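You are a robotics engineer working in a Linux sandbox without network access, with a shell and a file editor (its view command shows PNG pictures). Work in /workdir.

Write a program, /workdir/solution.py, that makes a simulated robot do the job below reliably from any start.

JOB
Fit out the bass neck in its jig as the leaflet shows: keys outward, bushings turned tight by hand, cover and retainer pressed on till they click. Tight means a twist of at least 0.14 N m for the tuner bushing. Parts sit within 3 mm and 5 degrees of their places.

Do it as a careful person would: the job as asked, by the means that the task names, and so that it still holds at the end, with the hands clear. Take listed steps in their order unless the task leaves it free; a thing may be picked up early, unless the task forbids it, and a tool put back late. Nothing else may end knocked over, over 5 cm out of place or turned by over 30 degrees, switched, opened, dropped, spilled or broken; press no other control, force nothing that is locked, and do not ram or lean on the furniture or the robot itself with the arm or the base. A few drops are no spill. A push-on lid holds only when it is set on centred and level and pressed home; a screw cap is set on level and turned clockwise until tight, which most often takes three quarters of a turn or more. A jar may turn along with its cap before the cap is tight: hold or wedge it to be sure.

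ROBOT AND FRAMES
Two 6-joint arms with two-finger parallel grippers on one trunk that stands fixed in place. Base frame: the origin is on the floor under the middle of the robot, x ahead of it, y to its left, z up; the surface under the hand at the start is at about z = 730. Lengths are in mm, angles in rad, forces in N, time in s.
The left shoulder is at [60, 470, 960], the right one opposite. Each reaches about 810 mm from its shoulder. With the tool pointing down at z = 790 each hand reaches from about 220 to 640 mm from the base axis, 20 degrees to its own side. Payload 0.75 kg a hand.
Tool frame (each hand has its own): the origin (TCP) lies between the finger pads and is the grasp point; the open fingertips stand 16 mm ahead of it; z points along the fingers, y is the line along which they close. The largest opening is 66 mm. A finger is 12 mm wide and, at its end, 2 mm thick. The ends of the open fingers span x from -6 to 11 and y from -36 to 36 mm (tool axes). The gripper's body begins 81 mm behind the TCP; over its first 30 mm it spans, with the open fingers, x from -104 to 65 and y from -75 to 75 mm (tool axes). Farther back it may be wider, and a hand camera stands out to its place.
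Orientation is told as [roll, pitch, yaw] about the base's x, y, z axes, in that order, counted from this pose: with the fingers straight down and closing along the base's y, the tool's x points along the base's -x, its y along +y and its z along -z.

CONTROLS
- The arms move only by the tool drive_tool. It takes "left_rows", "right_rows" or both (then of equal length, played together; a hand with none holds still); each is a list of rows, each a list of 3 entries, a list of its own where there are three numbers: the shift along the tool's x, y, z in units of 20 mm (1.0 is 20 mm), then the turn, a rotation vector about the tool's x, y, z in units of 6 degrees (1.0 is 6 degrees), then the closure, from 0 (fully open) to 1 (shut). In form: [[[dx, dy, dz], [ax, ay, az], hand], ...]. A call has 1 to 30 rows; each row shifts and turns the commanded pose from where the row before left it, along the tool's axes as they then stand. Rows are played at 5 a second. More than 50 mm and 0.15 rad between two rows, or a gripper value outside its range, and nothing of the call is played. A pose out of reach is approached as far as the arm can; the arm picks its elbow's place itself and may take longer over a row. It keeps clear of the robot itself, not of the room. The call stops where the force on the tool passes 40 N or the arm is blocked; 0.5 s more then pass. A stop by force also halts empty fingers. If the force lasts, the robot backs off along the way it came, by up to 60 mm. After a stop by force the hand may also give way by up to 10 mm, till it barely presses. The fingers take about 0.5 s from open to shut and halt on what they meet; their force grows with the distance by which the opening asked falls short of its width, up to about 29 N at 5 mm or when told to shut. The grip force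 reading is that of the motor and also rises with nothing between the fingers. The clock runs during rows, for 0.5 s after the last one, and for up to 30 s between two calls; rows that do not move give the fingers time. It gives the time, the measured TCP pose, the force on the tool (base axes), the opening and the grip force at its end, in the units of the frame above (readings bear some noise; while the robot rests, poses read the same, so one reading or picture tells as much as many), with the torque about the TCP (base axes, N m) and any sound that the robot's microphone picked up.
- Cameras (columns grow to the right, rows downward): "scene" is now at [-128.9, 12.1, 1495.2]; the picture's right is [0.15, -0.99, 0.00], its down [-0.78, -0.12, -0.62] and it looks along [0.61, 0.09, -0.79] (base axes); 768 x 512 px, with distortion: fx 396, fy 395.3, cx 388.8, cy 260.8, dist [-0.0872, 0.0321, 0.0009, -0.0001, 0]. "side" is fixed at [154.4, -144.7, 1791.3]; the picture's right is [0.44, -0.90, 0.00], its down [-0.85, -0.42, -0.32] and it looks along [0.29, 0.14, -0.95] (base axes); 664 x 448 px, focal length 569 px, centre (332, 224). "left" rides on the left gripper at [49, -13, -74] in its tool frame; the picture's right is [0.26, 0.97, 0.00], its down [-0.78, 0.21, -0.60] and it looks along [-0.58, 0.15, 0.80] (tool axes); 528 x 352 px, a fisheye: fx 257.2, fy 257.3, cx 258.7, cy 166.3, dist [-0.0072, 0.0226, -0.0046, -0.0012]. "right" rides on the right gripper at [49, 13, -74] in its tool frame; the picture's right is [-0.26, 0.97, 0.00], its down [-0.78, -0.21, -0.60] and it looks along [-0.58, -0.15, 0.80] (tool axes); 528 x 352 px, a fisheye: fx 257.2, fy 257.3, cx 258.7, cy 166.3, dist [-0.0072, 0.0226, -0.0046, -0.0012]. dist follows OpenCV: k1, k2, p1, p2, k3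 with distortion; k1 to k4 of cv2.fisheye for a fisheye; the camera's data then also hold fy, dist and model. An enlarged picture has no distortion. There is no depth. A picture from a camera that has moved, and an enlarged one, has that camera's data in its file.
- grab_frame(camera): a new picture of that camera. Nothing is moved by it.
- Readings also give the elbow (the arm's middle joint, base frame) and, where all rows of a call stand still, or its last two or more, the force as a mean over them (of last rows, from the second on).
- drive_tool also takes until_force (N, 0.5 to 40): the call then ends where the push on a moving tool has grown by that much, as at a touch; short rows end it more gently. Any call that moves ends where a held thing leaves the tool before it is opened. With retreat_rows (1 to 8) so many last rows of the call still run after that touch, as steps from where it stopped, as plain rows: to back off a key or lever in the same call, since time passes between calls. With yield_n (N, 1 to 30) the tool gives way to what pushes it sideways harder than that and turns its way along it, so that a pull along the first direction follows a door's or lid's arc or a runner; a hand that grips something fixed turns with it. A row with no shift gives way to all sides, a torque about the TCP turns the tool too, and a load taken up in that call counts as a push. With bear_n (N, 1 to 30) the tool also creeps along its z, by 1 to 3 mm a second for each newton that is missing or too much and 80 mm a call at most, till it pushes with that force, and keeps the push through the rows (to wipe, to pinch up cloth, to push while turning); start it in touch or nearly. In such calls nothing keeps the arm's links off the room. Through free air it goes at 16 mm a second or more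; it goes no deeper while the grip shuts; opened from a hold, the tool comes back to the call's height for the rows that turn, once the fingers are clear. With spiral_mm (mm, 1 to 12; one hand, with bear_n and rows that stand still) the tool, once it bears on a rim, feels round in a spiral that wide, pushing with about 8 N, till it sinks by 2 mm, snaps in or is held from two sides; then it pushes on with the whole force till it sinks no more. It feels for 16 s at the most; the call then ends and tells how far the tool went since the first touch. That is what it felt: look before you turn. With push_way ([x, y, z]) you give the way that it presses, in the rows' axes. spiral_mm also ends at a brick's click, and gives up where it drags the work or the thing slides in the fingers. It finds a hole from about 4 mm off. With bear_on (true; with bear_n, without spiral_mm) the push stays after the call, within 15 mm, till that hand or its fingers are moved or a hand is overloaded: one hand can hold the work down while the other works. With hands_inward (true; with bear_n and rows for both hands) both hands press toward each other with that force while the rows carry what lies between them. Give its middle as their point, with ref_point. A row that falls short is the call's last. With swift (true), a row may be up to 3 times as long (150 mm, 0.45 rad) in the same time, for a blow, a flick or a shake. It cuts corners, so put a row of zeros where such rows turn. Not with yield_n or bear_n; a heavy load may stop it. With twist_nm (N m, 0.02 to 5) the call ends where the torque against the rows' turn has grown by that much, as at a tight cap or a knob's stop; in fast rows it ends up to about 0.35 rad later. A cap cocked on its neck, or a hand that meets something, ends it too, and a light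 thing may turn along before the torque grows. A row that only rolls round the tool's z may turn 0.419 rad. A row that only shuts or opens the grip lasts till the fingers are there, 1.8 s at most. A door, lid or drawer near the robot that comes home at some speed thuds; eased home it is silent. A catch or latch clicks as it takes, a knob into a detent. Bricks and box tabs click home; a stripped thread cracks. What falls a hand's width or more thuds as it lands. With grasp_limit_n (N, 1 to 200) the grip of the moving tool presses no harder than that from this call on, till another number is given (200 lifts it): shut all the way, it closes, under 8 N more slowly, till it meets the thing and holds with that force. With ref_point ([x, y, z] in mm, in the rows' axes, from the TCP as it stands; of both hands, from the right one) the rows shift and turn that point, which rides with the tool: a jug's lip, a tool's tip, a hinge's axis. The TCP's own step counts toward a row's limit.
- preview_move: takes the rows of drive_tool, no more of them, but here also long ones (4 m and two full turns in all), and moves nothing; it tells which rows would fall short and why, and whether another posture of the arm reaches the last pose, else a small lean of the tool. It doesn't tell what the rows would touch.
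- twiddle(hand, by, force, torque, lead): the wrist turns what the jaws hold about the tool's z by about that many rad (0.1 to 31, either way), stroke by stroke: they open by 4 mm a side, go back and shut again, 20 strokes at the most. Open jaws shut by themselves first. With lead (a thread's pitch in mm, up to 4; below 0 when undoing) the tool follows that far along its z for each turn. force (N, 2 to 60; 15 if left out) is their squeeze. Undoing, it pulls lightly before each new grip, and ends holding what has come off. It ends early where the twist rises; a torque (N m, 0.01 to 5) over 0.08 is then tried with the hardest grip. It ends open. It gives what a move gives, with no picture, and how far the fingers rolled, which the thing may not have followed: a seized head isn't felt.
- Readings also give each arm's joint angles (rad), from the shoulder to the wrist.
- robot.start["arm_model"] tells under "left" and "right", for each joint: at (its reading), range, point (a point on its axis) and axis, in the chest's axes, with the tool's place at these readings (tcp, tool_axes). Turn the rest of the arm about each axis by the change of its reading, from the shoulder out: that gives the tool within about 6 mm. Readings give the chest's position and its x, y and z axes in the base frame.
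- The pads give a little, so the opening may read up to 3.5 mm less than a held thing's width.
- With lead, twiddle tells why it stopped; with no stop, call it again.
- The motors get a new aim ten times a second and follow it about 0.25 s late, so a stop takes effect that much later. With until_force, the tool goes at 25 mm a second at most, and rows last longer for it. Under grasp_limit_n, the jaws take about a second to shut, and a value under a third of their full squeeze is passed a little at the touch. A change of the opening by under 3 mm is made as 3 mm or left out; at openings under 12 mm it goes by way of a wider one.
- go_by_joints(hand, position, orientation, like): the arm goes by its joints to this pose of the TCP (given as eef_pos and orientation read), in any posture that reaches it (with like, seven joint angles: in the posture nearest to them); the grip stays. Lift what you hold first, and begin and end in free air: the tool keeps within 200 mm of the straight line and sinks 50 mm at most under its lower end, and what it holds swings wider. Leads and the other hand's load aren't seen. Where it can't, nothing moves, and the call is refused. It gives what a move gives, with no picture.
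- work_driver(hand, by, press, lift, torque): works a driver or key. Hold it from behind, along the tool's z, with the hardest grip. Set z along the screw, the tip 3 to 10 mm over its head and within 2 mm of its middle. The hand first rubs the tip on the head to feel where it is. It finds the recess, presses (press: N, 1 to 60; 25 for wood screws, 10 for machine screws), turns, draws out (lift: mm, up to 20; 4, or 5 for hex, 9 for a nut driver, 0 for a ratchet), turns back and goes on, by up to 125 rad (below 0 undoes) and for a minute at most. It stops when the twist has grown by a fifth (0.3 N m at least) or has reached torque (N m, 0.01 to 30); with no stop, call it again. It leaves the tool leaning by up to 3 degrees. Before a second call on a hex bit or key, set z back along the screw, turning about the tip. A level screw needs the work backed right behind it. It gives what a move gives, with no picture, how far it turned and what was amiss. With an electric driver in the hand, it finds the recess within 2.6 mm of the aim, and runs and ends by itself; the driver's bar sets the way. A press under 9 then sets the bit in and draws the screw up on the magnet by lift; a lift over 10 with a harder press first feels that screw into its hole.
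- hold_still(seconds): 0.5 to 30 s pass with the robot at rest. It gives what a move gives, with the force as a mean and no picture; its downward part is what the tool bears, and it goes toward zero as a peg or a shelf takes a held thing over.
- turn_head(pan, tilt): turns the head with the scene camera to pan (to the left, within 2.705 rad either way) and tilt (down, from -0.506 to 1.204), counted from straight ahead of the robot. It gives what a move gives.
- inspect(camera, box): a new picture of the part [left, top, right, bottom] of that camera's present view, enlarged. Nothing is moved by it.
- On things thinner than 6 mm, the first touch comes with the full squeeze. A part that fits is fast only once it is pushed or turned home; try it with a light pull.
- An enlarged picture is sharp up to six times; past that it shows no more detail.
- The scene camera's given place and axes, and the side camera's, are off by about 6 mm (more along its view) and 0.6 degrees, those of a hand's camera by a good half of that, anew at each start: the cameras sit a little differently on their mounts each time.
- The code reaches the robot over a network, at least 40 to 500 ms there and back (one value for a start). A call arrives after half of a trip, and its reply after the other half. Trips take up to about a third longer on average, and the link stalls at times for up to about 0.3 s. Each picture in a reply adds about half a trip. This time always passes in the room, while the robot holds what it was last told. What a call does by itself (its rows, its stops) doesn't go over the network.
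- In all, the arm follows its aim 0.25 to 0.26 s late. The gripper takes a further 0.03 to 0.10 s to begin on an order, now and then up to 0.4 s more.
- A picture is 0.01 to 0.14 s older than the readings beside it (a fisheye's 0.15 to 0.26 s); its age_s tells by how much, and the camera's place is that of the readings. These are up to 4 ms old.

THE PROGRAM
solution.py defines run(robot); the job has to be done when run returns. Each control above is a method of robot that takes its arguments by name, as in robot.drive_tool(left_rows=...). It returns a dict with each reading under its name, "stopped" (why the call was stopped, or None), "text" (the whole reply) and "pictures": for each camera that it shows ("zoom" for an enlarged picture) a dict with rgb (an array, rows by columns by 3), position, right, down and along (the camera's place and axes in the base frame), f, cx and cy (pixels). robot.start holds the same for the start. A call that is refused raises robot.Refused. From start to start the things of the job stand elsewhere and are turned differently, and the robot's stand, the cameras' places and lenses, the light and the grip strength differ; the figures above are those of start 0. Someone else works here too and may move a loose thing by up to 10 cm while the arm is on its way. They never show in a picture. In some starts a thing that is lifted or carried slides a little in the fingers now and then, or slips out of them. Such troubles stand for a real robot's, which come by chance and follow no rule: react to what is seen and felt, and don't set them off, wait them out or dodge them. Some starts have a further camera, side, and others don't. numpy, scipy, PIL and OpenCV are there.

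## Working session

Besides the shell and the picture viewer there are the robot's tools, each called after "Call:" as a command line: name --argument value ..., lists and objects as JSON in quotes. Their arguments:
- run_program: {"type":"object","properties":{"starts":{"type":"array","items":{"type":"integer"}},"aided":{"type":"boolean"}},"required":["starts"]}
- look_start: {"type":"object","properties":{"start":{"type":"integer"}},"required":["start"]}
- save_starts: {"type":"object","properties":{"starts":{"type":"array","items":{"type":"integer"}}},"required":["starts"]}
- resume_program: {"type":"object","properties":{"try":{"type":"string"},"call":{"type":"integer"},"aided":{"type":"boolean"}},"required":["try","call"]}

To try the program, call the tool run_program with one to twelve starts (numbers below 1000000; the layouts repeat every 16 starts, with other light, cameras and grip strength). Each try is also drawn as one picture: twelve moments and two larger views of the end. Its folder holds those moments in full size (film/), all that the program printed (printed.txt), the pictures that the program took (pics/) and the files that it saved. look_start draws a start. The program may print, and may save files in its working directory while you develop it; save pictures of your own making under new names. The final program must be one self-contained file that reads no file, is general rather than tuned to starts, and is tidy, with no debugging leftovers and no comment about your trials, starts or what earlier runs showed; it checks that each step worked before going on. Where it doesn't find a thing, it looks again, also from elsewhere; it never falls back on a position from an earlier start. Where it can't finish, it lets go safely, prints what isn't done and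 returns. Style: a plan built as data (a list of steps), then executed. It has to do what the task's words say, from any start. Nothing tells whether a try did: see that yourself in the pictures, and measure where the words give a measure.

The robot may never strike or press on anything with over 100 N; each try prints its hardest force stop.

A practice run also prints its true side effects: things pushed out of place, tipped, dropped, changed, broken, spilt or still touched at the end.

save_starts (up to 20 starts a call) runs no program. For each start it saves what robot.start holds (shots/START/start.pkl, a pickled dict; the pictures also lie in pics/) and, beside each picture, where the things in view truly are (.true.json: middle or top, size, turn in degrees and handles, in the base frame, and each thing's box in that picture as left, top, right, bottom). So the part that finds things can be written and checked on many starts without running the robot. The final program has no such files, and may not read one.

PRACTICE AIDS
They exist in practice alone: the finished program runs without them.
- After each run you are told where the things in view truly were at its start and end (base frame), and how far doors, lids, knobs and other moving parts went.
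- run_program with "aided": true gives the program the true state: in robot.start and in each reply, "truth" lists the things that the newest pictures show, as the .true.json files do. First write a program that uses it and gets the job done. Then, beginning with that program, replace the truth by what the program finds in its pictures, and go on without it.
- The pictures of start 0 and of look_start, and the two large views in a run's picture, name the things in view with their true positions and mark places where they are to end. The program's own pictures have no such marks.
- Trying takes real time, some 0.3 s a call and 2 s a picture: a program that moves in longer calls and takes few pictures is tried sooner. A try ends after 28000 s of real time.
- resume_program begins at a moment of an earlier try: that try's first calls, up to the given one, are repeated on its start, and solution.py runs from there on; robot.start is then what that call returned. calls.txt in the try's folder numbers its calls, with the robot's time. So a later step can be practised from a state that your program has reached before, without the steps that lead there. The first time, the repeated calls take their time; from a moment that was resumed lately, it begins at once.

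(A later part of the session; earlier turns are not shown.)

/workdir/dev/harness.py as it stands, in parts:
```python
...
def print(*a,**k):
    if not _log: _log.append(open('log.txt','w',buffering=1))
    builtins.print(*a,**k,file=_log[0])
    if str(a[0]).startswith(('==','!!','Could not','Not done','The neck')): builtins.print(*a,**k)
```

```bash
cd /workdir; cat dev/p16.py dev/pl.py dev/off.py; ls shots | head -30
```

```text
# offline planning of all parts from the surveyed layouts
exec(open('/workdir/dev/off.py').read())
print_=print; print=lambda *a,**k: None if str(a[0]).startswith(('[',' ')) else print_(*a,**k)
for L in map(int,sys.argv[1:]):
    f,_=restore(Proxy(R()),f'/workdir/dev/state_L{L}.pkl'); out=[]; t0=time.time()
    def go(kind,goals,part=None):
        parts=f.parts(kind)
        if not parts: out.append('MISSING'+kind); return
        part=part or parts[0]; s=kind[0]
        for _ in range(6):
            j=Planner(f,part).plan(goals)
            if j is None: s+=f'!FAIL{part.T[:3,3].round()}{part.T[2,2]:.1f}'; break
            s+=j.arm.hand[0].upper()+str(round(max(angle_between((T@j.grip)[:3,2],-Z) for T in (part.T,j.goal))/DEG))+':%d'%(max(joints_for(j.arm.hand,inv(j.arm.base)@T@j.grip)[1] for T in (part.T,j.goal))/10); s+='~'*int(j.poor); part.put(j.goal,np.eye(6)*.01)
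            if j.final: break
        else: s+='!LOOP'
        if '!' in s: part.put(goals[0],np.eye(6)*.01)
        part.fitted=True; out.append(s); return j if '!' not in s else None
    for part in [t for t in f.things if t.kind in list(LOOSE)[1:] and covered(apply(t.T,t.shape.corners))]:
        spots=[T for T in f.roomy(SIDINGS,part) if not covered(ring(circle(30,*T[:2,3]),0))]; out.append(f'CLEAR{part.T[:2,3].round()}{len(spots)}')
        go(part.kind,[T@r for T in spots[:4] for r in KINDS[part.kind].rests([Z])[:12]],part); part.fitted=False; out.append(f'{part.T[:2,3].round()}')
    if os.environ.get('C'): print(L,*out); continue
    for k in range(5): go('tuner',f.vacant('tuner',POCKETS))
    for g in f.vacant('tuner',POCKETS): t=Thing('tuner',f.belief,g,np.eye(6)); t.fitted=True; f.things.append(t)
    go('neck',[NECK_HOME])
    for k in range(5): go('washer',f.posts('washer',FACE_Z,[0]))
    for k in range(5):
        j=go('bushing',f.posts('bushing',FACE_Z+WASHER_Z-TUBE_Z,TURNS[:4]))
        if j:
            try: sp=Spanner(f,j.arm,j.goal); out[-1]+=f'/{sp.tilt/DEG:.0f}x{(sp.start-sp.end)/DEG:.0f}:%d'%(joints_for(j.arm.hand,inv(j.arm.base)@sp.tool(sp.end))[1]/10)
            except Trouble: out[-1]+='/FAIL'
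    go('nut',[f.neck.T@at(0,NUT_Y,SLOT_Z,a) for a in (0,np.pi)]); go('cover',[f.neck.T@at(0,COVER_Y,HEAD_Z-TAB_Z)]); go('retainer',[f.neck.T@at(*RETAINER_XY,HEAD_Z-PIN_Z)])
    print(L,*out,f'{time.time()-t0:.0f}s',flush=True)
# offline planning of random fallen parts: pl.py KIND N [seed]
exec(open('/workdir/dev/off.py').read())
print_=print; print=lambda *a,**k: None if str(a[0]).startswith(('[',' ','plan')) else print_(*a,**k)
def chain_of(f,part,goals):
    s=''
    for _ in range(7):
        j=Planner(f,part).plan(goals)
        if j is None: return s+f' !FAIL{part.T[:3,3].round()}{part.T[2,:3].round(1)}'
        sl=[round(angle_between((T@j.grip)[:3,2],-Z)/DEG) for T in (part.T,j.goal)]
        s+=f' {j.arm.hand[0].upper()}{sl[0]}>{sl[1]}:{max(joints_for(j.arm.hand,inv(j.arm.base)@T@j.grip)[1] for T in (part.T,j.goal))/10:.0f}c{j.pinch.cost}'+'~'*int(j.poor)
        T=j.goal; tilt=angle_between(T[:3,2],Z)/DEG; s+=f'({tilt:.0f})'
        if j.final: return s
        if 1<tilt<26: T=at(T[0,3],T[1,3],foot_of(part.shape,T)[2],yaw_of(T))
        if part.kind=="nut" and 100<tilt<130: T=T@rx(0)[[0,1,2]].T if 0 else at(T[0,3],T[1,3],foot_of(part.shape,T)[2],yaw_of(T))@resting(part.shape,Y*np.sign(T[2,1]))
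        if part.kind=="cover" and 95<tilt<110: T=at(T[0,3],T[1,3],foot_of(part.shape,T)[2])@(lambda U:at(0,0,0,np.arctan2(T[1,1],T[0,1])-np.arctan2(U[1,1],U[0,1]))@U)(resting(part.shape,(np.sign(T[2,0]),.16,0)))
        part.put(T,np.eye(6)*.01)
    return s+' !LOOP'
def goals_of(f,kind):
    return dict(tuner=lambda:f.vacant('tuner',POCKETS),nut=lambda:[NECK_HOME@at(0,NUT_Y,SLOT_Z,a) for a in (0,np.pi)],cover=lambda:[NECK_HOME@at(0,COVER_Y,HEAD_Z-TAB_Z)],retainer=lambda:[NECK_HOME@at(*RETAINER_XY,HEAD_Z-PIN_Z)],
      washer=lambda:f.posts('washer',FACE_Z,[0]),bushing=lambda:f.posts('bushing',FACE_Z+WASHER_Z-TUBE_Z,TURNS[:4]))[kind]()
if __name__=='__main__' and len(sys.argv)>2:
    kind=sys.argv[1]; rng=np.random.default_rng(int(sys.argv[3]) if len(sys.argv)>3 else 0)
    for n in range(int(sys.argv[2])):
        L=rng.integers(16); f,_=restore(Proxy(R()),f'/workdir/dev/state_L{L}.pkl')
        if kind!='tuner':
            f.forget(f.parts('tuner')); f.neck.put(NECK_HOME,np.eye(6)*.01)
            for g in POCKETS: t=Thing('tuner',f.belief,g,np.eye(6)); t.fitted=True; f.things.append(t)
        if not f.parts(kind): continue
        part=f.parts(kind)[0]; up=KINDS[kind].lies[int(os.environ.get('U',rng.integers(len(KINDS[kind].lies))))]
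        for k in range(500):
            x,y=(rng.uniform(30,260),rng.uniform(-200,200)) if kind=='tuner' else (rng.uniform(-50,250),rng.uniform(-440,-60))
            T=None
            for z in (0,POCKET_Z,PLATE_Z):
                U=at(x,y,z,rng.uniform(0,7))@resting(part.shape,up); P=apply(U,part.shape.corners); low=P[P[:,2]<z+.3]
                if f.clearance(P+.4*Z,part,2.).min()>0 and f.clearance(low-Z,part,2.).max()<0 and not covered(P)&(kind!='tuner'): T=U
            if T is not None: break
        part.put(T,np.eye(6)*.01); t0=time.time(); s=f'L{L} {T[:3,3].round()} up{np.round(up,1)} yaw{yaw_of(T)/DEG:.0f}'
        print(s,chain_of(f,part,goals_of(f,kind)),f'{time.time()-t0:.0f}s',flush=True)
exec(open('/workdir/dev/lib.py').read()); exec(open('/workdir/dev/harness.py').read())
print=builtins.print
class R: start=dict(t=0); Refused=None
def state(p): return restore(Proxy(R()),glob.glob('/workdir/runs/'+p)[0])
0
1
10
11
12
13
14
15
2
3
4
5
6
7
8
9
```

Call:
look_start --start 428

```text
t: 0.0
left_eef_pos: [324.3, 142.9, 1065.0]
left_orientation: [0.009, 0.007, 0.0]
left_ft_force: [-0.5, 0.3, -0.8]
left_moment: [0.0, -0.04, 0.02]
left_gripper_width: 66.0
left_finger_force: 0.1
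left_joint angles: [0.892, 0.22, 0.0, 1.267, 0.0, 1.665, 0.89]
left_elbow: [138.0, 374.1, 1239.9]
right_eef_pos: [377.7, -180.2, 1013.9]
right_orientation: [-0.009, 0.007, 0.002]
right_ft_force: [0.3, 0.4, 0.0]
right_moment: [-0.02, 0.05, 0.02]
right_gripper_width: 66.0
right_finger_force: 0.0
right_joint angles: [0.74, 0.255, 0.0, 1.389, -0.002, 1.51, 0.738]
right_elbow: [158.1, -380.1, 1235.0]
chest position: [0.0, 0.0, 960.0]
chest axes: [[1.0, 0.0, 0.0], [0.0, 1.0, 0.0], [0.0, 0.0, 1.0]]
head pan, tilt: [-0.283, 0.976]
pictures: runs/060_start428/pics/000_scene.png, runs/060_start428/pics/000_right.png, runs/060_start428/pics/000_left.png, runs/060_start428/pics/000_side.png
```

View /workdir/runs/060_start428/pics/000_scene.png

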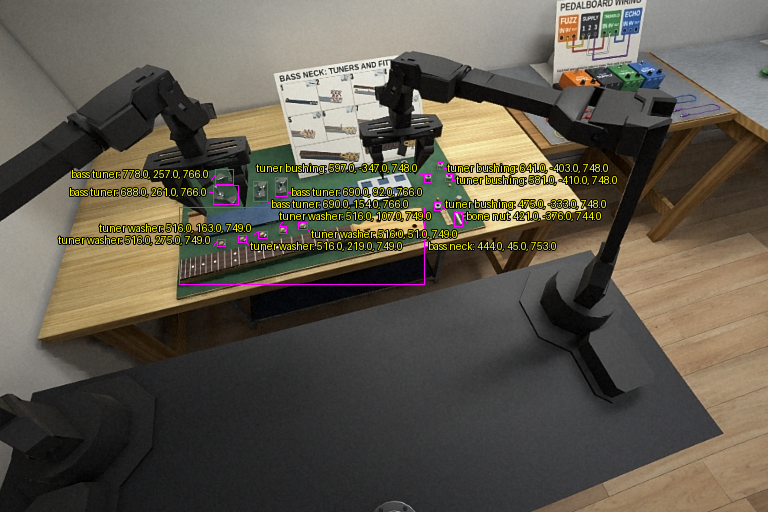

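```bash
cd /workdir; python3 - <<'E'
import json,glob
for L in range(16):
    fs=glob.glob(f'shots/{L}/**/*scene*.true.json',recursive=True)
    t=json.load(open(fs[0])); t=t['things'] if isinstance(t,dict) else t
    n=[x['centre'] for x in t if 'neck' in x['name']][0]
    print(L,[round(v) for v in n[:2]],[(round(x['centre'][0]),round(x['centre'][1]),round(x['yaw'])) for x in t if 'tuner' in x['name']])
E
time python3 dev/p16.py 12
```

```text
0 [394, 95] [(655, 357, 12), (466, 325, -90), (715, 378, 179), (466, 269, -90), (640, 266, -90), (466, 213, -90), (640, 204, -90), (466, 157, -90), (734, 161, -28), (466, 101, -90), (484, -267, 60), (523, -368, -17), (578, -268, 41), (605, -406, -160)]
1 [294, -5] [(574, 339, -36), (366, 225, -90), (596, 223, -116), (366, 169, -90), (621, 137, -9), (366, 113, -90), (540, 104, -90), (366, 57, -90), (634, 60, -80), (366, 1, -90), (370, -412, 178), (390, -492, -4), (445, -384, 170), (465, -479, -123)]
2 [294, -5] [(555, 316, 117), (366, 225, -90), (540, 228, -90), (366, 169, -90), (540, 166, -90), (366, 113, -90), (612, 147, 3), (366, 57, -90), (550, 71, -91), (366, 1, -90), (349, -410, 87), (379, -485, 176), (423, -400, 93), (479, -460, 45)]
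3 [294, 145] [(530, 496, 172), (366, 375, -90), (540, 378, -90), (366, 319, -90), (615, 473, 24), (366, 263, -90), (540, 254, -90), (366, 207, -90), (620, 291, 9), (366, 151, -90), (364, -181, -142), (434, -342, -132), (453, -273, -109), (481, -330, 78)]
4 [444, 95] [(690, 390, -90), (516, 325, -90), (690, 328, -90), (516, 269, -90), (690, 266, -90), (516, 213, -90), (708, 141, 133), (516, 157, -90), (775, 313, -152), (516, 101, -90), (552, -262, 85), (575, -360, 145), (597, -297, -90), (639, -313, 105)]
5 [344, 45] [(626, 381, 45), (416, 275, -90), (590, 278, -90), (416, 219, -90), (590, 216, -90), (416, 163, -90), (590, 154, -90), (416, 107, -90), (590, 92, -90), (416, 51, -90), (405, -327, -4), (453, -403, -90), (504, -376, 120), (541, -403, -90)]
6 [344, 145] [(662, 459, -70), (416, 375, -90), (590, 378, -90), (416, 319, -90), (690, 297, -140), (416, 263, -90), (590, 254, -90), (416, 207, -90), (590, 192, -90), (416, 151, -90), (409, -247, -90), (458, -341, 127), (497, -247, -90), (520, -351, 88)]
7 [394, 46] [(634, 376, 178), (466, 275, -90), (640, 278, -90), (466, 219, -90), (640, 216, -90), (466, 163, -90), (740, 193, -58), (466, 107, -90), (640, 92, -90), (466, 51, -90), (438, -354, -122), (472, -453, 162), (552, -366, -104), (579, -496, -15)]
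8 [344, 195] [(642, 551, -123), (416, 425, -90), (590, 428, -90), (416, 369, -90), (647, 375, 88), (416, 313, -90), (590, 304, -90), (416, 257, -90), (677, 234, -79), (416, 201, -90), (404, -165, -136), (418, -329, 15), (478, -189, 52), (514, -265, 176)]
9 [345, -5] [(600, 232, -49), (417, 225, -90), (619, 370, 54), (417, 169, -90), (588, 29, -78), (417, 113, -90), (662, 133, 111), (417, 57, -90), (681, 50, -108), (417, 1, -90), (417, -377, -96), (461, -446, -81), (519, -399, 166), (541, -453, -90)]
10 [294, 95] [(546, 362, 173), (366, 325, -90), (622, 368, 3), (366, 269, -90), (540, 266, -90), (366, 213, -90), (540, 204, -90), (366, 157, -90), (626, 178, 173), (366, 101, -90), (385, -323, -72), (415, -405, 21), (445, -332, -158), (485, -402, -1)]
11 [294, 145] [(557, 470, -3), (366, 375, -90), (540, 378, -90), (366, 319, -90), (635, 376, -38), (366, 263, -90), (540, 254, -90), (366, 207, -90), (628, 269, -66), (366, 151, -90), (335, -232, 17), (403, -303, -90), (447, -247, -90), (500, -297, -36)]
12 [444, 45] [(739, 383, -2), (516, 275, -90), (778, 257, -18), (516, 219, -90), (688, 261, 157), (516, 163, -90), (690, 154, -90), (516, 107, -90), (690, 92, -90), (516, 51, -90), (475, -333, 141), (581, -410, -86), (597, -347, -90), (641, -403, -90)]
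13 [344, 145] [(690, 411, -48), (416, 375, -90), (590, 378, -90), (416, 319, -90), (651, 521, 17), (416, 263, -90), (644, 296, -157), (416, 207, -90), (605, 205, -13), (416, 151, -90), (430, -229, 116), (453, -303, -90), (502, -228, -10), (517, -286, -118)]
14 [344, 195] [(590, 490, -90), (416, 425, -90), (590, 428, -90), (416, 369, -90), (679, 437, -130), (416, 313, -90), (675, 343, -57), (416, 257, -90), (590, 242, -90), (416, 201, -90), (388, -209, -43), (446, -291, -173), (497, -197, -90), (543, -304, -105)]
15 [294, 195] [(536, 504, 36), (366, 425, -90), (540, 428, -90), (366, 369, -90), (582, 314, 87), (366, 313, -90), (630, 463, -113), (366, 257, -90), (582, 241, -26), (366, 201, -90), (378, -171, -4), (408, -233, -111), (447, -197, -90), (462, -290, 164)]
12 CLEAR[ 233. -342.]9 bR25:55 [  98. -365.] tL35:55R25:52 tL45:56R25:53 tL50:57R30:54 tL35:54R30:55 tL40:55R30:54 nL40:58 wR50:57 wR40:55 wL16:53R25:53 wL21:51R25:53 wL15:53R25:54 bR10:52/0x180:54 bR15:53/20x120:53 bR15:54/25x120:54 bR20:54/25x60:52 bR25:54/30x60:54 nR30:57 cR0:43R25:55 rR20:53 29s
real	0m29.682s
user	0m29.885s
sys	0m0.196s
```

```bash
cd /workdir; cat dev/flat.py; cat dev/e28.py | head -60; for s in 212 334 401 407 413; do echo == $s; grep -E '^(==|FLAT|TRY|try)' runs/057_start$s/log.txt | head -30; done; cat dev/lg dev/lf dev/ov
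```

```text
import glob,re,sys
for f in sorted(glob.glob('runs/0[4-9]*_start*/log.txt')):
    L=open(f).read().split('\n')
    for i,l in enumerate(L):
        m=re.search(r'\[(\d+)\].* plan washer (\w+) final=\w+ from \[\s*(\S+)\s+(\S+)\s+(\S+)\].*tilt (\S+) \S+ st \[(\d+).* d=(\S+)',l)
        if not m or float(m[5])>3: continue
        push=[];grips=[];out='?'
        for k in L[i+1:i+60]:
            if ' plan ' in k: out='replan';break
            if 'push' in k and not grips: push.append(re.search(r'push (\[.*?\]) F (\[.*?\])',k).group(1,2))
            if '] grip 0' in k: grips.append(k.split('->')[1].strip())
            if k.startswith('Could not'): out='FAIL '+k.split(': ',1)[-1][:45];break
            if re.search(r'\] grip [1-9]',k): out='ok';break
        print(f[5:-8].replace('_start','/'),m[1],m[2][0],m[3],m[4],m[5],'t',m[6],'st',m[7],'n',len(push),push[-1][0] if push else '',push[-1][1] if push else '',grips,out)
def probe(rb,arm,qs,tag):
    aim=arm.aim; rows=[]; path=[chain(arm.hand,np.array(q))[0] for q in qs]
    for T in path:
        step=inv(aim)@T; rows.append([(step[:3,3]/20).tolist(),(rotvec(step[:3,:3])/(6*DEG)).tolist(),0.0]); aim=T
    try: r=rb.robot.preview_move(**{arm.hand+'_rows':rows}); txt=r['text']
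    except rb.Refused as e: txt='refused '+str(e)
    print('probe',tag,'room',[round(float(elbow_room(arm.hand,T))) for T in path],'\n   ',txt[:900])
def run(robot):
    import traceback
    rb=Proxy(robot); f=Fitter(rb)
    for k in range(3):
        if attempt(f,PLAN[0]): break
    checkpoint(f,'0'); f.park_both()
    if '401' in os.getcwd() or '413' in os.getcwd():
        L,R=f.arms['left'],f.arms['right']
        for a,end,tag in ((L,[1.21,.78,1.5,-1,.61,-.57],'408a'),(L,[1.18,.8,1.4,-.57,1.31,-1.31],'408b'),(R,[1.2,.7,1.54,-.68,.68,-1.69],'406')):
            e=np.array(end); lo=e.copy(); lo[0]=0.9
            probe(rb,a,list(np.linspace(a.q,lo,9)[1:])+[np.r_[q,e[1:]] for q in np.arange(0.95,1.41,0.025)],tag)
        e=np.array([.85,.25,2.4,-.06,.5,-.01]); lo=e+(0,0,-.2,0,.2,0)
        probe(rb,R,list(np.linspace(R.q,lo,9)[1:])+[e+np.array([0,0,d,0,-d,0]) for d in np.arange(-.1,.11,.0125)],'415')
    arm=f.arms['right']; rng=np.random.default_rng(int(abs(arm.base[0,3])*1000)%100000); sh=apply(arm.base,shoulder('right'))
    spot=min([np.array((70.,y,0)) for y in range(-140,-39,5)],key=lambda p:abs(length((p-sh)[:2])-545))
    for k in range(3):
        try:
            a,part,goal=f.bring('washer',[at(*spot)]); f.set_down(a,goal); break
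        except Trouble as e: print('Could not',e); f.recover(e.lost)
    log=open('trials.txt','w',buffering=1); n=0
    while n<20 and rb.calls<430:
        try:
            part=min(f.parts('washer'),key=lambda p:length(p.T[:3,3]-spot))
            if length(part.T[:3,3]-spot)>40 or not part.sure: 
                part=f.examine('washer',spot)
                if part is None: f.mishap=spot; f.look_round('washer'); continue
            tilt=rng.choice([0,0,10,10,20,30,-10,-20]); force=rng.choice([4,6,12]); new=n%2; off=rng.choice([0,2]); c=part.T[:3,3]*(1,1,0)
            sg=np.sign(tilt) or 1; back=4.6*np.clip(tilt/11.5,-1,1)
            def tool_for(c,yaw): return tool_at(c+0.2*Z+off*sg*(tilt!=0)*rz(yaw)@X,yaw,tilt*DEG)@at(-TIP[0]-back,0,-TIP[2])
            yaws=[y for y in arm.heading(c)+np.arange(0,360,10)*DEG if f.room(shifted(tool_for(c,y),4*Z),44,part,cap=3)>2]
            cost=arm.strain(np.array([tool_for(c,y) for y in yaws])); yaw=yaws[cost.argmin()]
            if cost.min()>6: continue
            n+=1
            pinch=KINDS['washer'].pinches[1]; opening=21.5+20; arm.closure=1-opening/OPENING
            f.travel(arm,shifted(tool_for(c,yaw),24*Z)); f.look(arm,c,part,ON_THE_FLAT); c=part.T[:3,3]*(1,1,0)
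            arm.settle(shifted(tool_for(c,yaw),8*Z),1.0,2); f.look(arm,c,part,ON_THE_FLAT); c=part.T[:3,3]*(1,1,0); T=tool_for(c,yaw)
            arm.follow(arm.line(shifted(T,-Z),5),pushing(4)); z1=gap(T,arm.tool)[2]; F1=arm.force[2]
            if new:
                if F1<4: arm.follow([arm.joints(shifted(T,-2*Z))]*2,pushing(6)); z1=gap(T,arm.tool)[2]; F1=arm.force[2]
                U=shifted(T,z1*Z)
                arm.follow([arm.joints(shifted(U,h*Z)) for h in (5,8,8,5,2.5,0.5,-0.5)],pushing(2.5))
            way=rz(yaw)@X*sg; miss=gap(T,arm.tool); F=arm.force.copy()
            f.look(arm,c,part,ON_THE_FLAT); seen=gap(tool_for(part.T[:3,3]*(1,1,0),yaw),arm.tool)
            arm.grip(0,force); w=arm.width; miss2=gap(T,arm.tool); ff=arm.reply['right_finger_force']
            row=[tilt,force,new,off,z1,F1,miss[:3]@way,miss[:3]@T[:3,1],miss[2],seen[:3]@way,seen[:3]@T[:3,1],miss[3:]@way/DEG,F[2],length(F[:2]),w,ff,joints_for('right',inv(arm.base)@T)[1]]
            if 17<w<23:
                inside=inv(arm.tool)@part.T; inside[1,3]-=apply(inside,pinch.point)[1]
                part.put(inside,about(apply(inside,pinch.point),inside,(1,.3,.7,.8,4,3)),arm); arm.held,arm.job,arm.taken_at=part,Carry(arm,inv(inside),pinch,None,False,False),arm.tool
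                try:
                    stage=-1; arm.move(shifted(arm.tool,22*Z),6); stage=-2; arm.grip(0); stage=-3; f.check_hold(arm)
                    corner=apply(arm.tool,(TIP[0]+back,0,TIP[2])); d=part.T[:3,3]-corner
                    row+=[1,d@way,d[2],angle_between(part.T[:3,2],Z)/DEG,arm.width]
                    arm.move(f.holding_at(arm,at(*spot),2.5),8); f.release(arm,at(*spot),spread(2,.1,.2,3))
== 212
== done 341 685.6
== 334
== done 358 746.3
== 401
== done 364 778.8
== 407
== done 365 679.2
== 413
== done 344 698.9
#!/usr/bin/env python
# lg RUN a b [regex to drop]: log lines between two calls
import sys,re,glob
a,b=int(sys.argv[2]),int(sys.argv[3]); drop=sys.argv[4] if len(sys.argv)>4 else '^$'; n=0
for l in open(sorted(glob.glob("/workdir/runs/"+sys.argv[1]+"*"))[0]+'/log.txt'):
    m=re.match(r'\s*\[(\d+)\]',l) or re.search(r'call (\d+)',l)
    if m: n=int(m[1])
    if a<=n<=b and not re.search(drop,l) and 'checkpoint' not in l: print(re.sub(r'\s+',' ',l).replace('[ ','[').replace(' ]',']').replace('array','').strip()[:170])
#!/bin/bash
cd /workdir; dev/lg $1 $2 $3 | grep -vE "settle|\] move|^ *\[[0-9]+\] look [lr]( kit:[^ ]*)?( neck:[^ ]*( d\[[^]]*\])?)? *$" | sed "s/'up', //; s/\[(//; s/ cpu.*//; s/, /,/g" | cut -c1-${4:-170}
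#!/usr/bin/env python
# ov RUN [first last [cols [size]]] or ov RUN n1,n2,n3 : montage of overlays -> /tmp/a.png
import sys,glob,cv2,re
exec(open('/workdir/dev/plot.py').read())
d=sorted(glob.glob("/workdir/runs/"+sys.argv[1]+"*"))[0]; fs=sorted(glob.glob(d+'/ov_*.jpg')); num=lambda f:int(re.findall(r'ov_(\d+)',f)[0]); a=sys.argv[2:]
if a and ',' in a[0]: want=[int(x) for x in a[0].split(',') if x]; fs=[f for f in fs if num(f) in want]; a=[0,0]+a[1:]
elif a: fs=[f for f in fs if int(a[0])<=num(f)<=int(a[1])]
cols=int(a[2]) if len(a)>2 else 4; size=int(a[3]) if len(a)>3 else 400
ims=[cv2.imread(f) for f in fs[:24]]; ims=[cv2.resize(i,None,fx=size/i.shape[1],fy=size/i.shape[1],interpolation=cv2.INTER_AREA) for i in ims]
grid(ims,min(cols,len(ims)),'/tmp/a.png'); print([num(f) for f in fs])
```

```bash
cd /workdir; echo "tilt,force,new,off,z1,F1,way,close,z,seenway,seenclose,roll,Fz,Fxy,w,ff,stretch,res,dway,dz,tilt,w"; for s in 212 334 401 407 413; do echo == $s; cat runs/057_start$s/trials.txt; done
```

```text
tilt,force,new,off,z1,F1,way,close,z,seenway,seenclose,roll,Fz,Fxy,w,ff,stretch,res,dway,dz,tilt,w
== 212
10.00 4.00 0.00 0.00 0.15 9.40 -1.77 0.10 0.15 -1.80 -0.02 0.03 9.40 7.96 36.50 2.80 588.71 0.00 0.00 0.00 0.00 0.00
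-10.00 6.00 1.00 0.00 0.27 9.39 -1.51 0.62 0.74 -1.62 0.36 -0.03 5.20 0.20 0.00 25.30 583.77 0.00 0.00 0.00 0.00 0.00
10.00 4.00 0.00 0.00 -0.04 9.00 -1.30 -0.68 -0.04 -1.23 -0.52 -0.04 9.00 0.85 21.20 3.80 588.76 1.00 0.75 -0.20 0.56 20.30
30.00 6.00 1.00 0.00 0.30 6.71 0.06 0.99 0.63 0.20 1.17 0.01 0.50 0.81 20.60 8.40 524.33 1.00 1.06 -0.16 0.56 20.30
-10.00 12.00 0.00 0.00 -0.10 7.80 -0.12 -0.12 -0.10 -0.58 0.42 0.00 7.80 2.46 20.90 10.00 580.82 1.00 1.02 -0.89 1.84 20.30
10.00 4.00 1.00 0.00 -0.35 9.70 -2.88 -0.33 -0.29 -2.67 -0.51 -0.04 9.10 1.30 20.90 4.30 587.56 -1.00 0.00 0.00 0.00 0.00
10.00 12.00 0.00 0.00 -0.01 6.30 -0.53 0.95 -0.01 -0.62 0.70 0.09 6.30 3.83 20.90 9.30 588.61 1.00 0.50 -0.55 0.59 20.30
-10.00 12.00 1.00 2.00 0.58 9.70 -1.13 -0.25 0.35 -1.40 -0.20 -0.18 9.90 4.22 0.00 6.80 585.84 0.00 0.00 0.00 0.00 0.00
10.00 6.00 0.00 2.00 -0.42 7.90 -2.76 0.07 -0.42 -2.59 -0.23 -0.06 7.90 5.94 20.90 7.80 591.99 1.00 -0.82 -0.54 0.04 20.30
10.00 12.00 1.00 0.00 0.13 8.70 -0.97 0.18 0.40 -0.77 0.18 -0.08 1.30 5.45 0.00 25.00 588.09 0.00 0.00 0.00 0.00 0.00
10.00 12.00 0.00 0.00 -0.11 6.70 -0.80 -0.27 -0.11 -0.53 0.04 0.05 6.70 8.28 20.90 10.30 588.22 1.00 -0.00 -0.14 0.58 20.30
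20.00 6.00 1.00 2.00 0.53 6.30 -1.29 0.46 0.50 -1.29 0.52 0.09 4.80 2.86 20.90 6.90 554.44 1.00 -0.83 0.20 1.95 20.30
10.00 12.00 0.00 0.00 -0.11 13.00 -1.78 0.74 -0.11 -1.84 0.87 -0.02 13.00 2.58 20.90 9.40 586.90 1.00 0.95 0.16 0.71 20.30
30.00 4.00 1.00 0.00 -0.30 10.40 0.96 0.32 0.11 1.02 0.31 0.02 0.30 1.35 20.90 4.00 526.18 1.00 -1.14 -0.33 0.88 20.00
-10.00 6.00 0.00 2.00 0.50 10.10 -0.61 0.31 0.50 -0.70 0.28 -0.08 10.10 2.91 26.10 3.90 586.12 0.00 0.00 0.00 0.00 0.00
-20.00 6.00 1.00 2.00 0.77 7.90 0.63 -0.17 1.65 0.45 0.09 -0.09 1.10 3.28 20.90 5.90 553.07 1.00 -3.36 -0.46 1.17 20.30
-20.00 6.00 0.00 0.00 0.70 2.50 -0.78 0.32 0.70 -0.60 0.25 -0.12 2.50 5.80 20.60 8.50 550.60 1.00 0.25 -0.32 1.24 20.00
10.00 12.00 1.00 2.00 0.12 9.70 0.14 0.80 0.27 0.04 0.73 -0.10 5.80 4.81 0.00 25.40 591.11 0.00 0.00 0.00 0.00 0.00
10.00 4.00 0.00 2.00 0.30 1.30 0.15 1.11 0.30 0.20 0.96 -0.00 1.30 1.17 20.90 4.30 580.92 1.00 -2.99 -0.85 0.15 20.30
30.00 12.00 1.00 2.00 0.24 8.10 -0.01 1.59 0.47 0.04 1.63 0.40 4.00 5.35 0.00 15.00 526.08 0.00 0.00 0.00 0.00 0.00
== 334
30.00 6.00 0.00 0.00 0.56 3.50 -0.40 -0.34 0.56 -0.31 -0.59 -0.28 3.50 10.68 20.80 7.60 533.11 1.00 -1.44 -0.94 0.36 20.00
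20.00 12.00 1.00 0.00 0.57 8.20 0.14 -0.71 1.07 0.03 -0.83 -0.05 1.00 5.01 20.80 10.60 565.08 1.00 0.38 -0.54 0.51 20.00
30.00 12.00 0.00 2.00 1.15 2.40 -0.55 0.14 1.15 -0.43 0.18 0.17 2.40 0.64 20.80 9.70 533.38 1.00 -1.54 -0.54 0.28 20.00
-20.00 6.00 1.00 0.00 0.76 10.80 -0.87 -0.81 1.35 -1.05 -0.94 0.22 0.60 0.64 20.80 6.50 564.61 1.00 2.37 -0.59 0.64 20.40
20.00 4.00 0.00 0.00 0.87 5.70 -0.63 0.09 0.87 -0.69 0.09 -0.13 5.70 0.22 20.80 2.90 564.93 1.00 0.69 -0.64 0.44 20.00
20.00 4.00 1.00 0.00 0.20 10.30 0.49 0.13 0.98 0.53 0.29 -0.07 0.50 3.32 20.80 4.70 564.87 1.00 -0.77 -0.20 0.94 20.00
-20.00 12.00 0.00 0.00 1.01 9.30 -1.45 -1.27 1.01 -1.66 -1.33 0.15 9.30 1.08 20.80 9.80 563.54 1.00 1.63 -0.55 1.05 20.40
30.00 6.00 1.00 2.00 0.70 8.80 -1.52 0.51 1.41 -1.41 0.34 0.05 0.90 0.58 20.80 6.90 533.26 1.00 0.88 -0.38 1.21 20.00
20.00 12.00 0.00 0.00 0.30 7.60 -1.10 1.75 0.30 -1.04 1.80 -0.14 7.60 9.93 20.80 9.80 565.58 1.00 0.98 -0.20 0.74 20.00
20.00 6.00 1.00 2.00 0.21 9.70 -1.24 0.59 0.62 -1.25 0.50 -0.06 1.60 1.06 0.00 11.30 567.95 0.00 0.00 0.00 0.00 0.00
20.00 4.00 0.00 0.00 0.39 9.90 -3.30 -0.11 0.39 -3.27 -0.09 -0.14 9.90 15.50 20.80 3.90 566.33 1.00 1.63 -0.12 0.29 20.00
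30.00 6.00 1.00 0.00 0.51 7.80 -1.91 0.20 0.59 -1.89 0.08 0.04 5.70 4.76 20.80 5.50 533.71 -2.00 0.00 0.00 0.00 0.00
-20.00 12.00 0.00 2.00 1.05 8.70 -0.98 0.38 1.05 -0.96 0.28 0.22 8.70 5.38 20.80 8.90 567.88 1.00 -1.16 -0.86 0.27 20.00
-20.00 12.00 1.00 2.00 1.06 12.90 -1.14 -0.81 1.17 -1.18 -0.88 0.01 3.10 4.74 20.80 9.60 565.87 1.00 -0.85 -1.31 1.14 20.00
20.00 6.00 0.00 0.00 0.54 5.60 -1.32 0.48 0.54 -1.27 0.42 0.04 5.60 10.51 20.80 6.80 564.90 1.00 1.46 -0.22 0.76 20.00
-20.00 6.00 1.00 2.00 0.81 9.89 0.76 -0.02 1.71 1.08 -0.37 -0.07 0.10 3.64 0.00 15.90 565.13 0.00 0.00 0.00 0.00 0.00
30.00 6.00 0.00 2.00 1.28 9.50 0.28 -0.24 1.28 0.56 -0.23 0.03 9.50 8.85 20.80 7.70 532.47 1.00 -2.94 -0.21 0.36 20.00
30.00 4.00 1.00 2.00 0.26 8.50 0.10 0.28 0.46 0.07 0.08 -0.16 5.50 4.12 20.80 5.70 532.72 1.00 -2.56 -0.02 0.94 20.40
30.00 4.00 0.00 0.00 0.51 11.40 -0.50 -0.41 0.51 -0.58 -0.29 -0.04 11.40 4.43 20.80 4.10 532.74 1.00 0.87 -0.59 0.44 20.40
30.00 4.00 1.00 0.00 0.44 11.80 -0.42 0.10 0.83 -0.35 0.23 -0.08 1.70 2.66 20.80 4.80 534.39 1.00 0.11 -0.96 0.42 20.00
== 401
-10.00 12.00 0.00 0.00 0.62 10.20 -0.15 -0.46 0.62 -0.57 -0.75 0.13 10.20 0.76 20.70 9.60 492.12 1.00 -1.34 -0.66 2.31 20.40
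30.00 4.00 1.00 2.00 0.70 8.90 0.43 1.16 1.36 1.51 0.66 0.22 0.20 1.43 20.70 5.20 465.81 1.00 -3.24 0.04 0.74 20.40
-20.00 12.00 0.00 0.00 1.00 9.50 -0.49 0.41 1.00 -0.95 0.46 -0.24 9.50 1.66 20.70 9.60 468.58 1.00 0.56 -0.68 0.18 20.00
20.00 6.00 1.00 2.00 0.42 10.00 -0.79 0.13 0.88 -0.85 0.16 0.12 0.50 0.58 21.10 6.20 466.83 1.00 -1.17 -0.60 0.91 20.40
0.00 4.00 0.00 0.00 0.34 4.50 -1.16 0.77 0.34 -1.09 0.52 0.04 4.50 8.24 21.10 5.60 524.03 1.00 -0.38 -0.25 1.40 20.40
-10.00 4.00 1.00 0.00 1.15 11.40 -0.07 0.15 1.52 0.10 0.17 -0.18 0.60 3.50 21.80 4.20 490.45 1.00 -0.48 -0.84 2.43 20.70
-20.00 12.00 0.00 2.00 1.18 8.00 0.05 0.16 1.18 -0.04 0.26 -0.17 8.00 4.09 20.70 9.50 468.77 1.00 -1.38 -0.88 1.05 20.40
10.00 12.00 1.00 0.00 0.66 9.50 -0.33 -0.05 0.74 -0.34 0.23 0.02 2.30 3.61 20.70 9.80 492.20 1.00 0.84 -0.19 0.49 20.40
10.00 12.00 0.00 0.00 0.61 6.50 -1.89 0.01 0.61 -1.91 0.06 -0.12 6.50 4.00 20.70 9.70 490.46 1.00 1.68 -0.35 0.66 20.40
10.00 4.00 1.00 2.00 0.52 11.70 -2.24 0.04 0.63 -2.61 -0.11 -0.10 5.40 3.92 21.10 5.80 492.84 1.00 -2.07 0.07 0.42 20.40
30.00 12.00 0.00 0.00 0.68 10.40 -0.48 -0.12 0.68 -0.54 -0.47 -0.37 10.40 8.54 20.70 9.90 464.99 1.00 0.21 -0.44 0.96 20.00
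0.00 12.00 1.00 0.00 -0.08 12.10 -0.51 0.48 0.00 -0.67 0.64 0.03 5.60 1.89 20.70 9.80 522.58 -1.00 0.00 0.00 0.00 0.00
10.00 4.00 0.00 0.00 0.32 10.70 -1.27 0.05 0.32 -1.29 0.18 -0.02 10.70 0.64 21.10 4.20 489.38 1.00 1.19 -0.28 0.38 20.40
30.00 6.00 1.00 2.00 0.87 11.30 -1.34 -0.99 0.94 -1.46 -1.37 -0.16 5.40 2.72 20.70 8.20 463.35 1.00 0.03 -0.73 0.39 20.00
0.00 6.00 0.00 0.00 -0.15 4.70 -0.51 -0.53 -0.15 -0.32 -0.38 0.04 4.70 7.81 21.10 5.30 523.51 1.00 1.43 -0.19 1.81 20.40
10.00 4.00 1.00 2.00 0.45 10.20 -0.91 -0.04 0.45 -0.90 -0.05 -0.20 5.70 0.80 21.10 4.00 490.40 1.00 -0.98 -0.23 0.63 20.40
0.00 4.00 0.00 2.00 0.15 8.20 -0.11 0.56 0.15 -0.25 0.54 -0.01 8.20 2.87 21.10 6.40 523.31 1.00 2.30 0.05 1.65 20.40
0.00 12.00 1.00 2.00 0.16 5.90 -1.45 -0.26 0.28 -1.51 -0.21 -0.06 4.20 1.62 20.70 9.20 522.65 1.00 0.12 -0.40 2.63 20.40
0.00 4.00 0.00 2.00 -0.13 6.90 -0.10 0.12 -0.13 -0.15 0.08 0.13 6.90 0.86 21.10 3.80 523.18 1.00 0.02 -0.13 1.43 20.40
0.00 4.00 1.00 0.00 0.17 7.00 -2.90 -0.24 -0.01 -2.96 -0.30 -0.05 3.70 7.66 21.10 3.30 522.34 1.00 1.86 -0.04 2.34 20.40
== 407
20.00 12.00 0.00 0.00 0.78 8.30 -0.56 0.66 0.78 -0.60 0.83 0.11 8.30 1.12 20.90 9.90 488.15 1.00 -0.63 -0.80 0.69 20.10
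-20.00 6.00 1.00 2.00 0.59 10.63 -0.90 -0.07 0.73 -0.61 0.15 0.05 1.20 5.30 0.00 20.50 488.34 0.00 0.00 0.00 0.00 0.00
0.00 12.00 0.00 0.00 -0.01 8.80 0.06 0.82 -0.01 0.41 0.61 0.24 8.80 1.36 20.90 9.90 549.74 1.00 1.58 0.04 2.09 20.50
-10.00 6.00 1.00 0.00 0.77 5.60 0.13 -0.14 1.18 -1.83 1.03 0.05 0.50 3.40 21.70 7.00 519.51 1.00 -0.45 -0.50 1.97 20.90
10.00 12.00 0.00 0.00 0.36 9.90 -1.86 0.75 0.36 -1.82 0.67 0.19 9.90 7.14 20.90 10.10 522.25 1.00 -0.01 -0.19 0.92 20.10
20.00 6.00 1.00 2.00 0.55 8.49 -0.86 0.13 0.83 -0.71 0.58 -0.03 5.90 1.33 0.00 1.50 491.74 0.00 0.00 0.00 0.00 0.00
10.00 4.00 0.00 2.00 0.37 6.70 -0.83 -1.25 0.37 -0.78 -1.45 0.01 6.70 2.48 21.30 3.90 511.50 1.00 -2.63 -0.63 0.20 20.10
-10.00 12.00 1.00 0.00 0.83 9.10 -0.83 0.59 0.94 -0.63 0.56 -0.10 4.10 0.78 20.90 10.10 518.00 1.00 0.17 -0.79 1.97 20.10
-10.00 12.00 0.00 2.00 0.95 8.30 -1.59 0.22 0.95 -1.53 0.22 -0.27 8.30 8.34 20.90 9.80 522.89 1.00 -3.33 -0.72 3.08 20.10
-20.00 4.00 1.00 2.00 0.69 9.90 0.17 0.31 0.86 0.47 0.22 0.03 1.20 1.33 21.30 3.80 492.57 1.00 -1.92 -0.43 2.03 20.10
0.00 4.00 0.00 0.00 0.25 8.70 1.07 0.54 0.25 1.18 0.23 0.26 8.70 5.10 20.90 5.40 551.69 1.00 0.78 0.20 1.06 20.10
0.00 4.00 1.00 2.00 -0.07 9.70 -0.02 0.59 0.10 0.03 0.53 0.06 3.90 3.06 21.30 4.00 549.87 1.00 0.08 -0.20 2.23 20.50
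30.00 4.00 0.00 2.00 1.13 8.70 -1.94 -0.22 1.13 0.83 -1.06 0.24 8.70 9.97 20.90 4.20 483.79 1.00 -4.44 -0.61 0.51 19.80
0.00 6.00 1.00 2.00 0.08 9.98 -0.17 0.05 0.26 -0.09 0.05 -0.05 4.80 2.40 20.90 7.00 548.46 1.00 -0.94 -0.27 2.75 20.50
30.00 4.00 0.00 0.00 0.94 9.70 -1.42 0.93 0.94 -1.26 1.57 0.44 9.70 10.01 20.90 4.00 478.71 1.00 1.24 -0.83 0.85 20.10
-10.00 6.00 1.00 0.00 0.92 10.70 -0.35 -0.76 1.28 -0.31 -1.04 0.04 2.60 1.53 20.90 7.00 518.71 1.00 -0.20 -0.77 2.58 20.10
10.00 6.00 0.00 2.00 0.45 8.50 -0.89 0.34 0.45 -0.88 0.43 -0.16 8.50 3.08 20.90 6.90 525.13 1.00 -3.22 -0.50 0.14 20.10
20.00 12.00 1.00 0.00 0.41 9.70 -0.39 -0.55 0.74 -0.34 -0.60 0.04 0.30 2.75 21.30 9.00 491.37 1.00 0.14 -0.30 0.85 20.90
20.00 4.00 0.00 2.00 0.50 2.10 -1.11 -0.32 0.50 -1.10 -0.36 0.18 2.10 0.45 21.30 4.80 491.67 1.00 -2.24 -0.45 0.79 20.10
-10.00 12.00 1.00 0.00 0.98 11.80 -0.11 -0.12 0.75 0.19 -0.08 -0.06 4.00 4.11 20.90 9.80 519.07 1.00 -0.05 -0.78 2.06 20.10
== 413
0.00 4.00 0.00 0.00 0.25 2.10 2.03 1.29 0.25 2.26 1.33 0.16 2.10 13.34 21.60 3.40 588.14 1.00 -1.37 -0.12 2.56 20.70
0.00 12.00 1.00 2.00 0.32 8.17 1.45 0.25 0.72 1.36 0.52 0.02 0.90 11.00 20.70 10.90 589.34 1.00 -0.43 -1.27 2.31 20.50
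10.00 12.00 0.00 2.00 0.33 4.90 -1.79 -0.19 0.33 -1.61 -0.21 0.02 4.90 3.70 0.00 21.80 564.43 0.00 0.00 0.00 0.00 0.00
10.00 4.00 1.00 2.00 0.06 8.30 -1.87 -0.14 0.05 -1.59 -0.17 0.16 6.10 13.02 0.00 5.30 564.89 0.00 0.00 0.00 0.00 0.00
10.00 6.00 0.00 2.00 -0.07 3.30 -1.58 -0.21 -0.07 -1.01 -0.21 -0.07 3.30 13.26 20.90 7.10 564.83 1.00 -2.69 -0.29 0.97 20.20
-10.00 12.00 1.00 2.00 0.99 8.66 -1.46 -0.02 2.09 -0.70 -0.64 -0.19 1.60 9.71 0.00 21.80 561.71 0.00 0.00 0.00 0.00 0.00
10.00 12.00 0.00 0.00 0.34 1.70 0.01 -0.61 0.34 -1.04 -0.24 -0.14 1.70 0.63 20.70 10.50 561.92 1.00 1.08 -0.34 0.59 20.50
-20.00 12.00 1.00 0.00 0.89 10.23 0.10 -0.69 1.18 -0.76 -0.23 -0.19 0.80 1.04 20.70 11.80 525.05 1.00 1.91 -0.36 1.68 20.20
10.00 4.00 0.00 2.00 0.26 8.60 -2.92 -0.43 0.26 -2.89 -0.24 -0.15 8.60 7.38 21.40 2.70 565.16 1.00 -1.80 -0.46 1.16 20.50
10.00 4.00 1.00 0.00 0.46 6.50 -1.88 0.70 1.27 -1.61 1.01 0.06 0.30 7.22 0.00 3.30 562.20 0.00 0.00 0.00 0.00 0.00
-10.00 6.00 0.00 2.00 0.93 6.60 -0.45 0.05 0.93 -0.54 0.32 -0.10 6.60 3.23 20.90 7.80 561.96 1.00 1.18 0.15 1.48 20.50
-20.00 6.00 1.00 0.00 1.07 7.30 0.06 -0.20 0.98 0.07 -0.55 -0.30 5.10 4.30 20.90 5.00 524.66 1.00 0.97 -0.37 1.01 20.50
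20.00 4.00 0.00 0.00 0.69 7.50 -2.22 0.07 0.69 -2.22 0.15 0.33 7.50 10.35 20.90 3.50 528.28 -1.00 0.00 0.00 0.00 0.00
-10.00 4.00 1.00 2.00 0.65 12.00 -0.32 -0.16 0.86 -0.43 -0.18 -0.21 7.70 5.95 21.20 3.00 565.04 1.00 -2.04 -0.94 2.79 20.20
0.00 6.00 0.00 0.00 0.02 1.70 0.20 0.18 0.02 0.56 0.10 0.03 1.70 14.26 34.70 3.10 589.61 0.00 0.00 0.00 0.00 0.00
0.00 12.00 1.00 0.00 0.26 8.90 -0.75 -0.24 2.55 -1.09 -0.60 -0.09 0.90 2.92 0.00 20.20 589.70 0.00 0.00 0.00 0.00 0.00
10.00 12.00 0.00 2.00 0.28 8.50 -3.27 -0.31 0.28 -3.18 -0.38 -0.12 8.50 3.72 20.70 10.80 565.44 1.00 0.83 -0.42 0.36 20.20
10.00 6.00 1.00 0.00 0.49 7.20 -1.91 -0.05 0.60 -1.95 -0.12 -0.03 6.60 4.24 20.90 7.10 564.16 1.00 0.95 -0.43 0.37 20.20
-10.00 12.00 0.00 2.00 0.92 2.40 -1.82 -1.18 0.92 -1.62 -1.33 0.05 2.40 11.35 20.70 10.70 561.40 1.00 -2.00 -0.57 2.25 20.20
10.00 4.00 1.00 2.00 0.42 13.10 -0.28 0.87 0.42 -0.10 1.00 0.00 7.70 0.57 37.00 2.10 564.01 0.00 0.00 0.00 0.00 0.00
```

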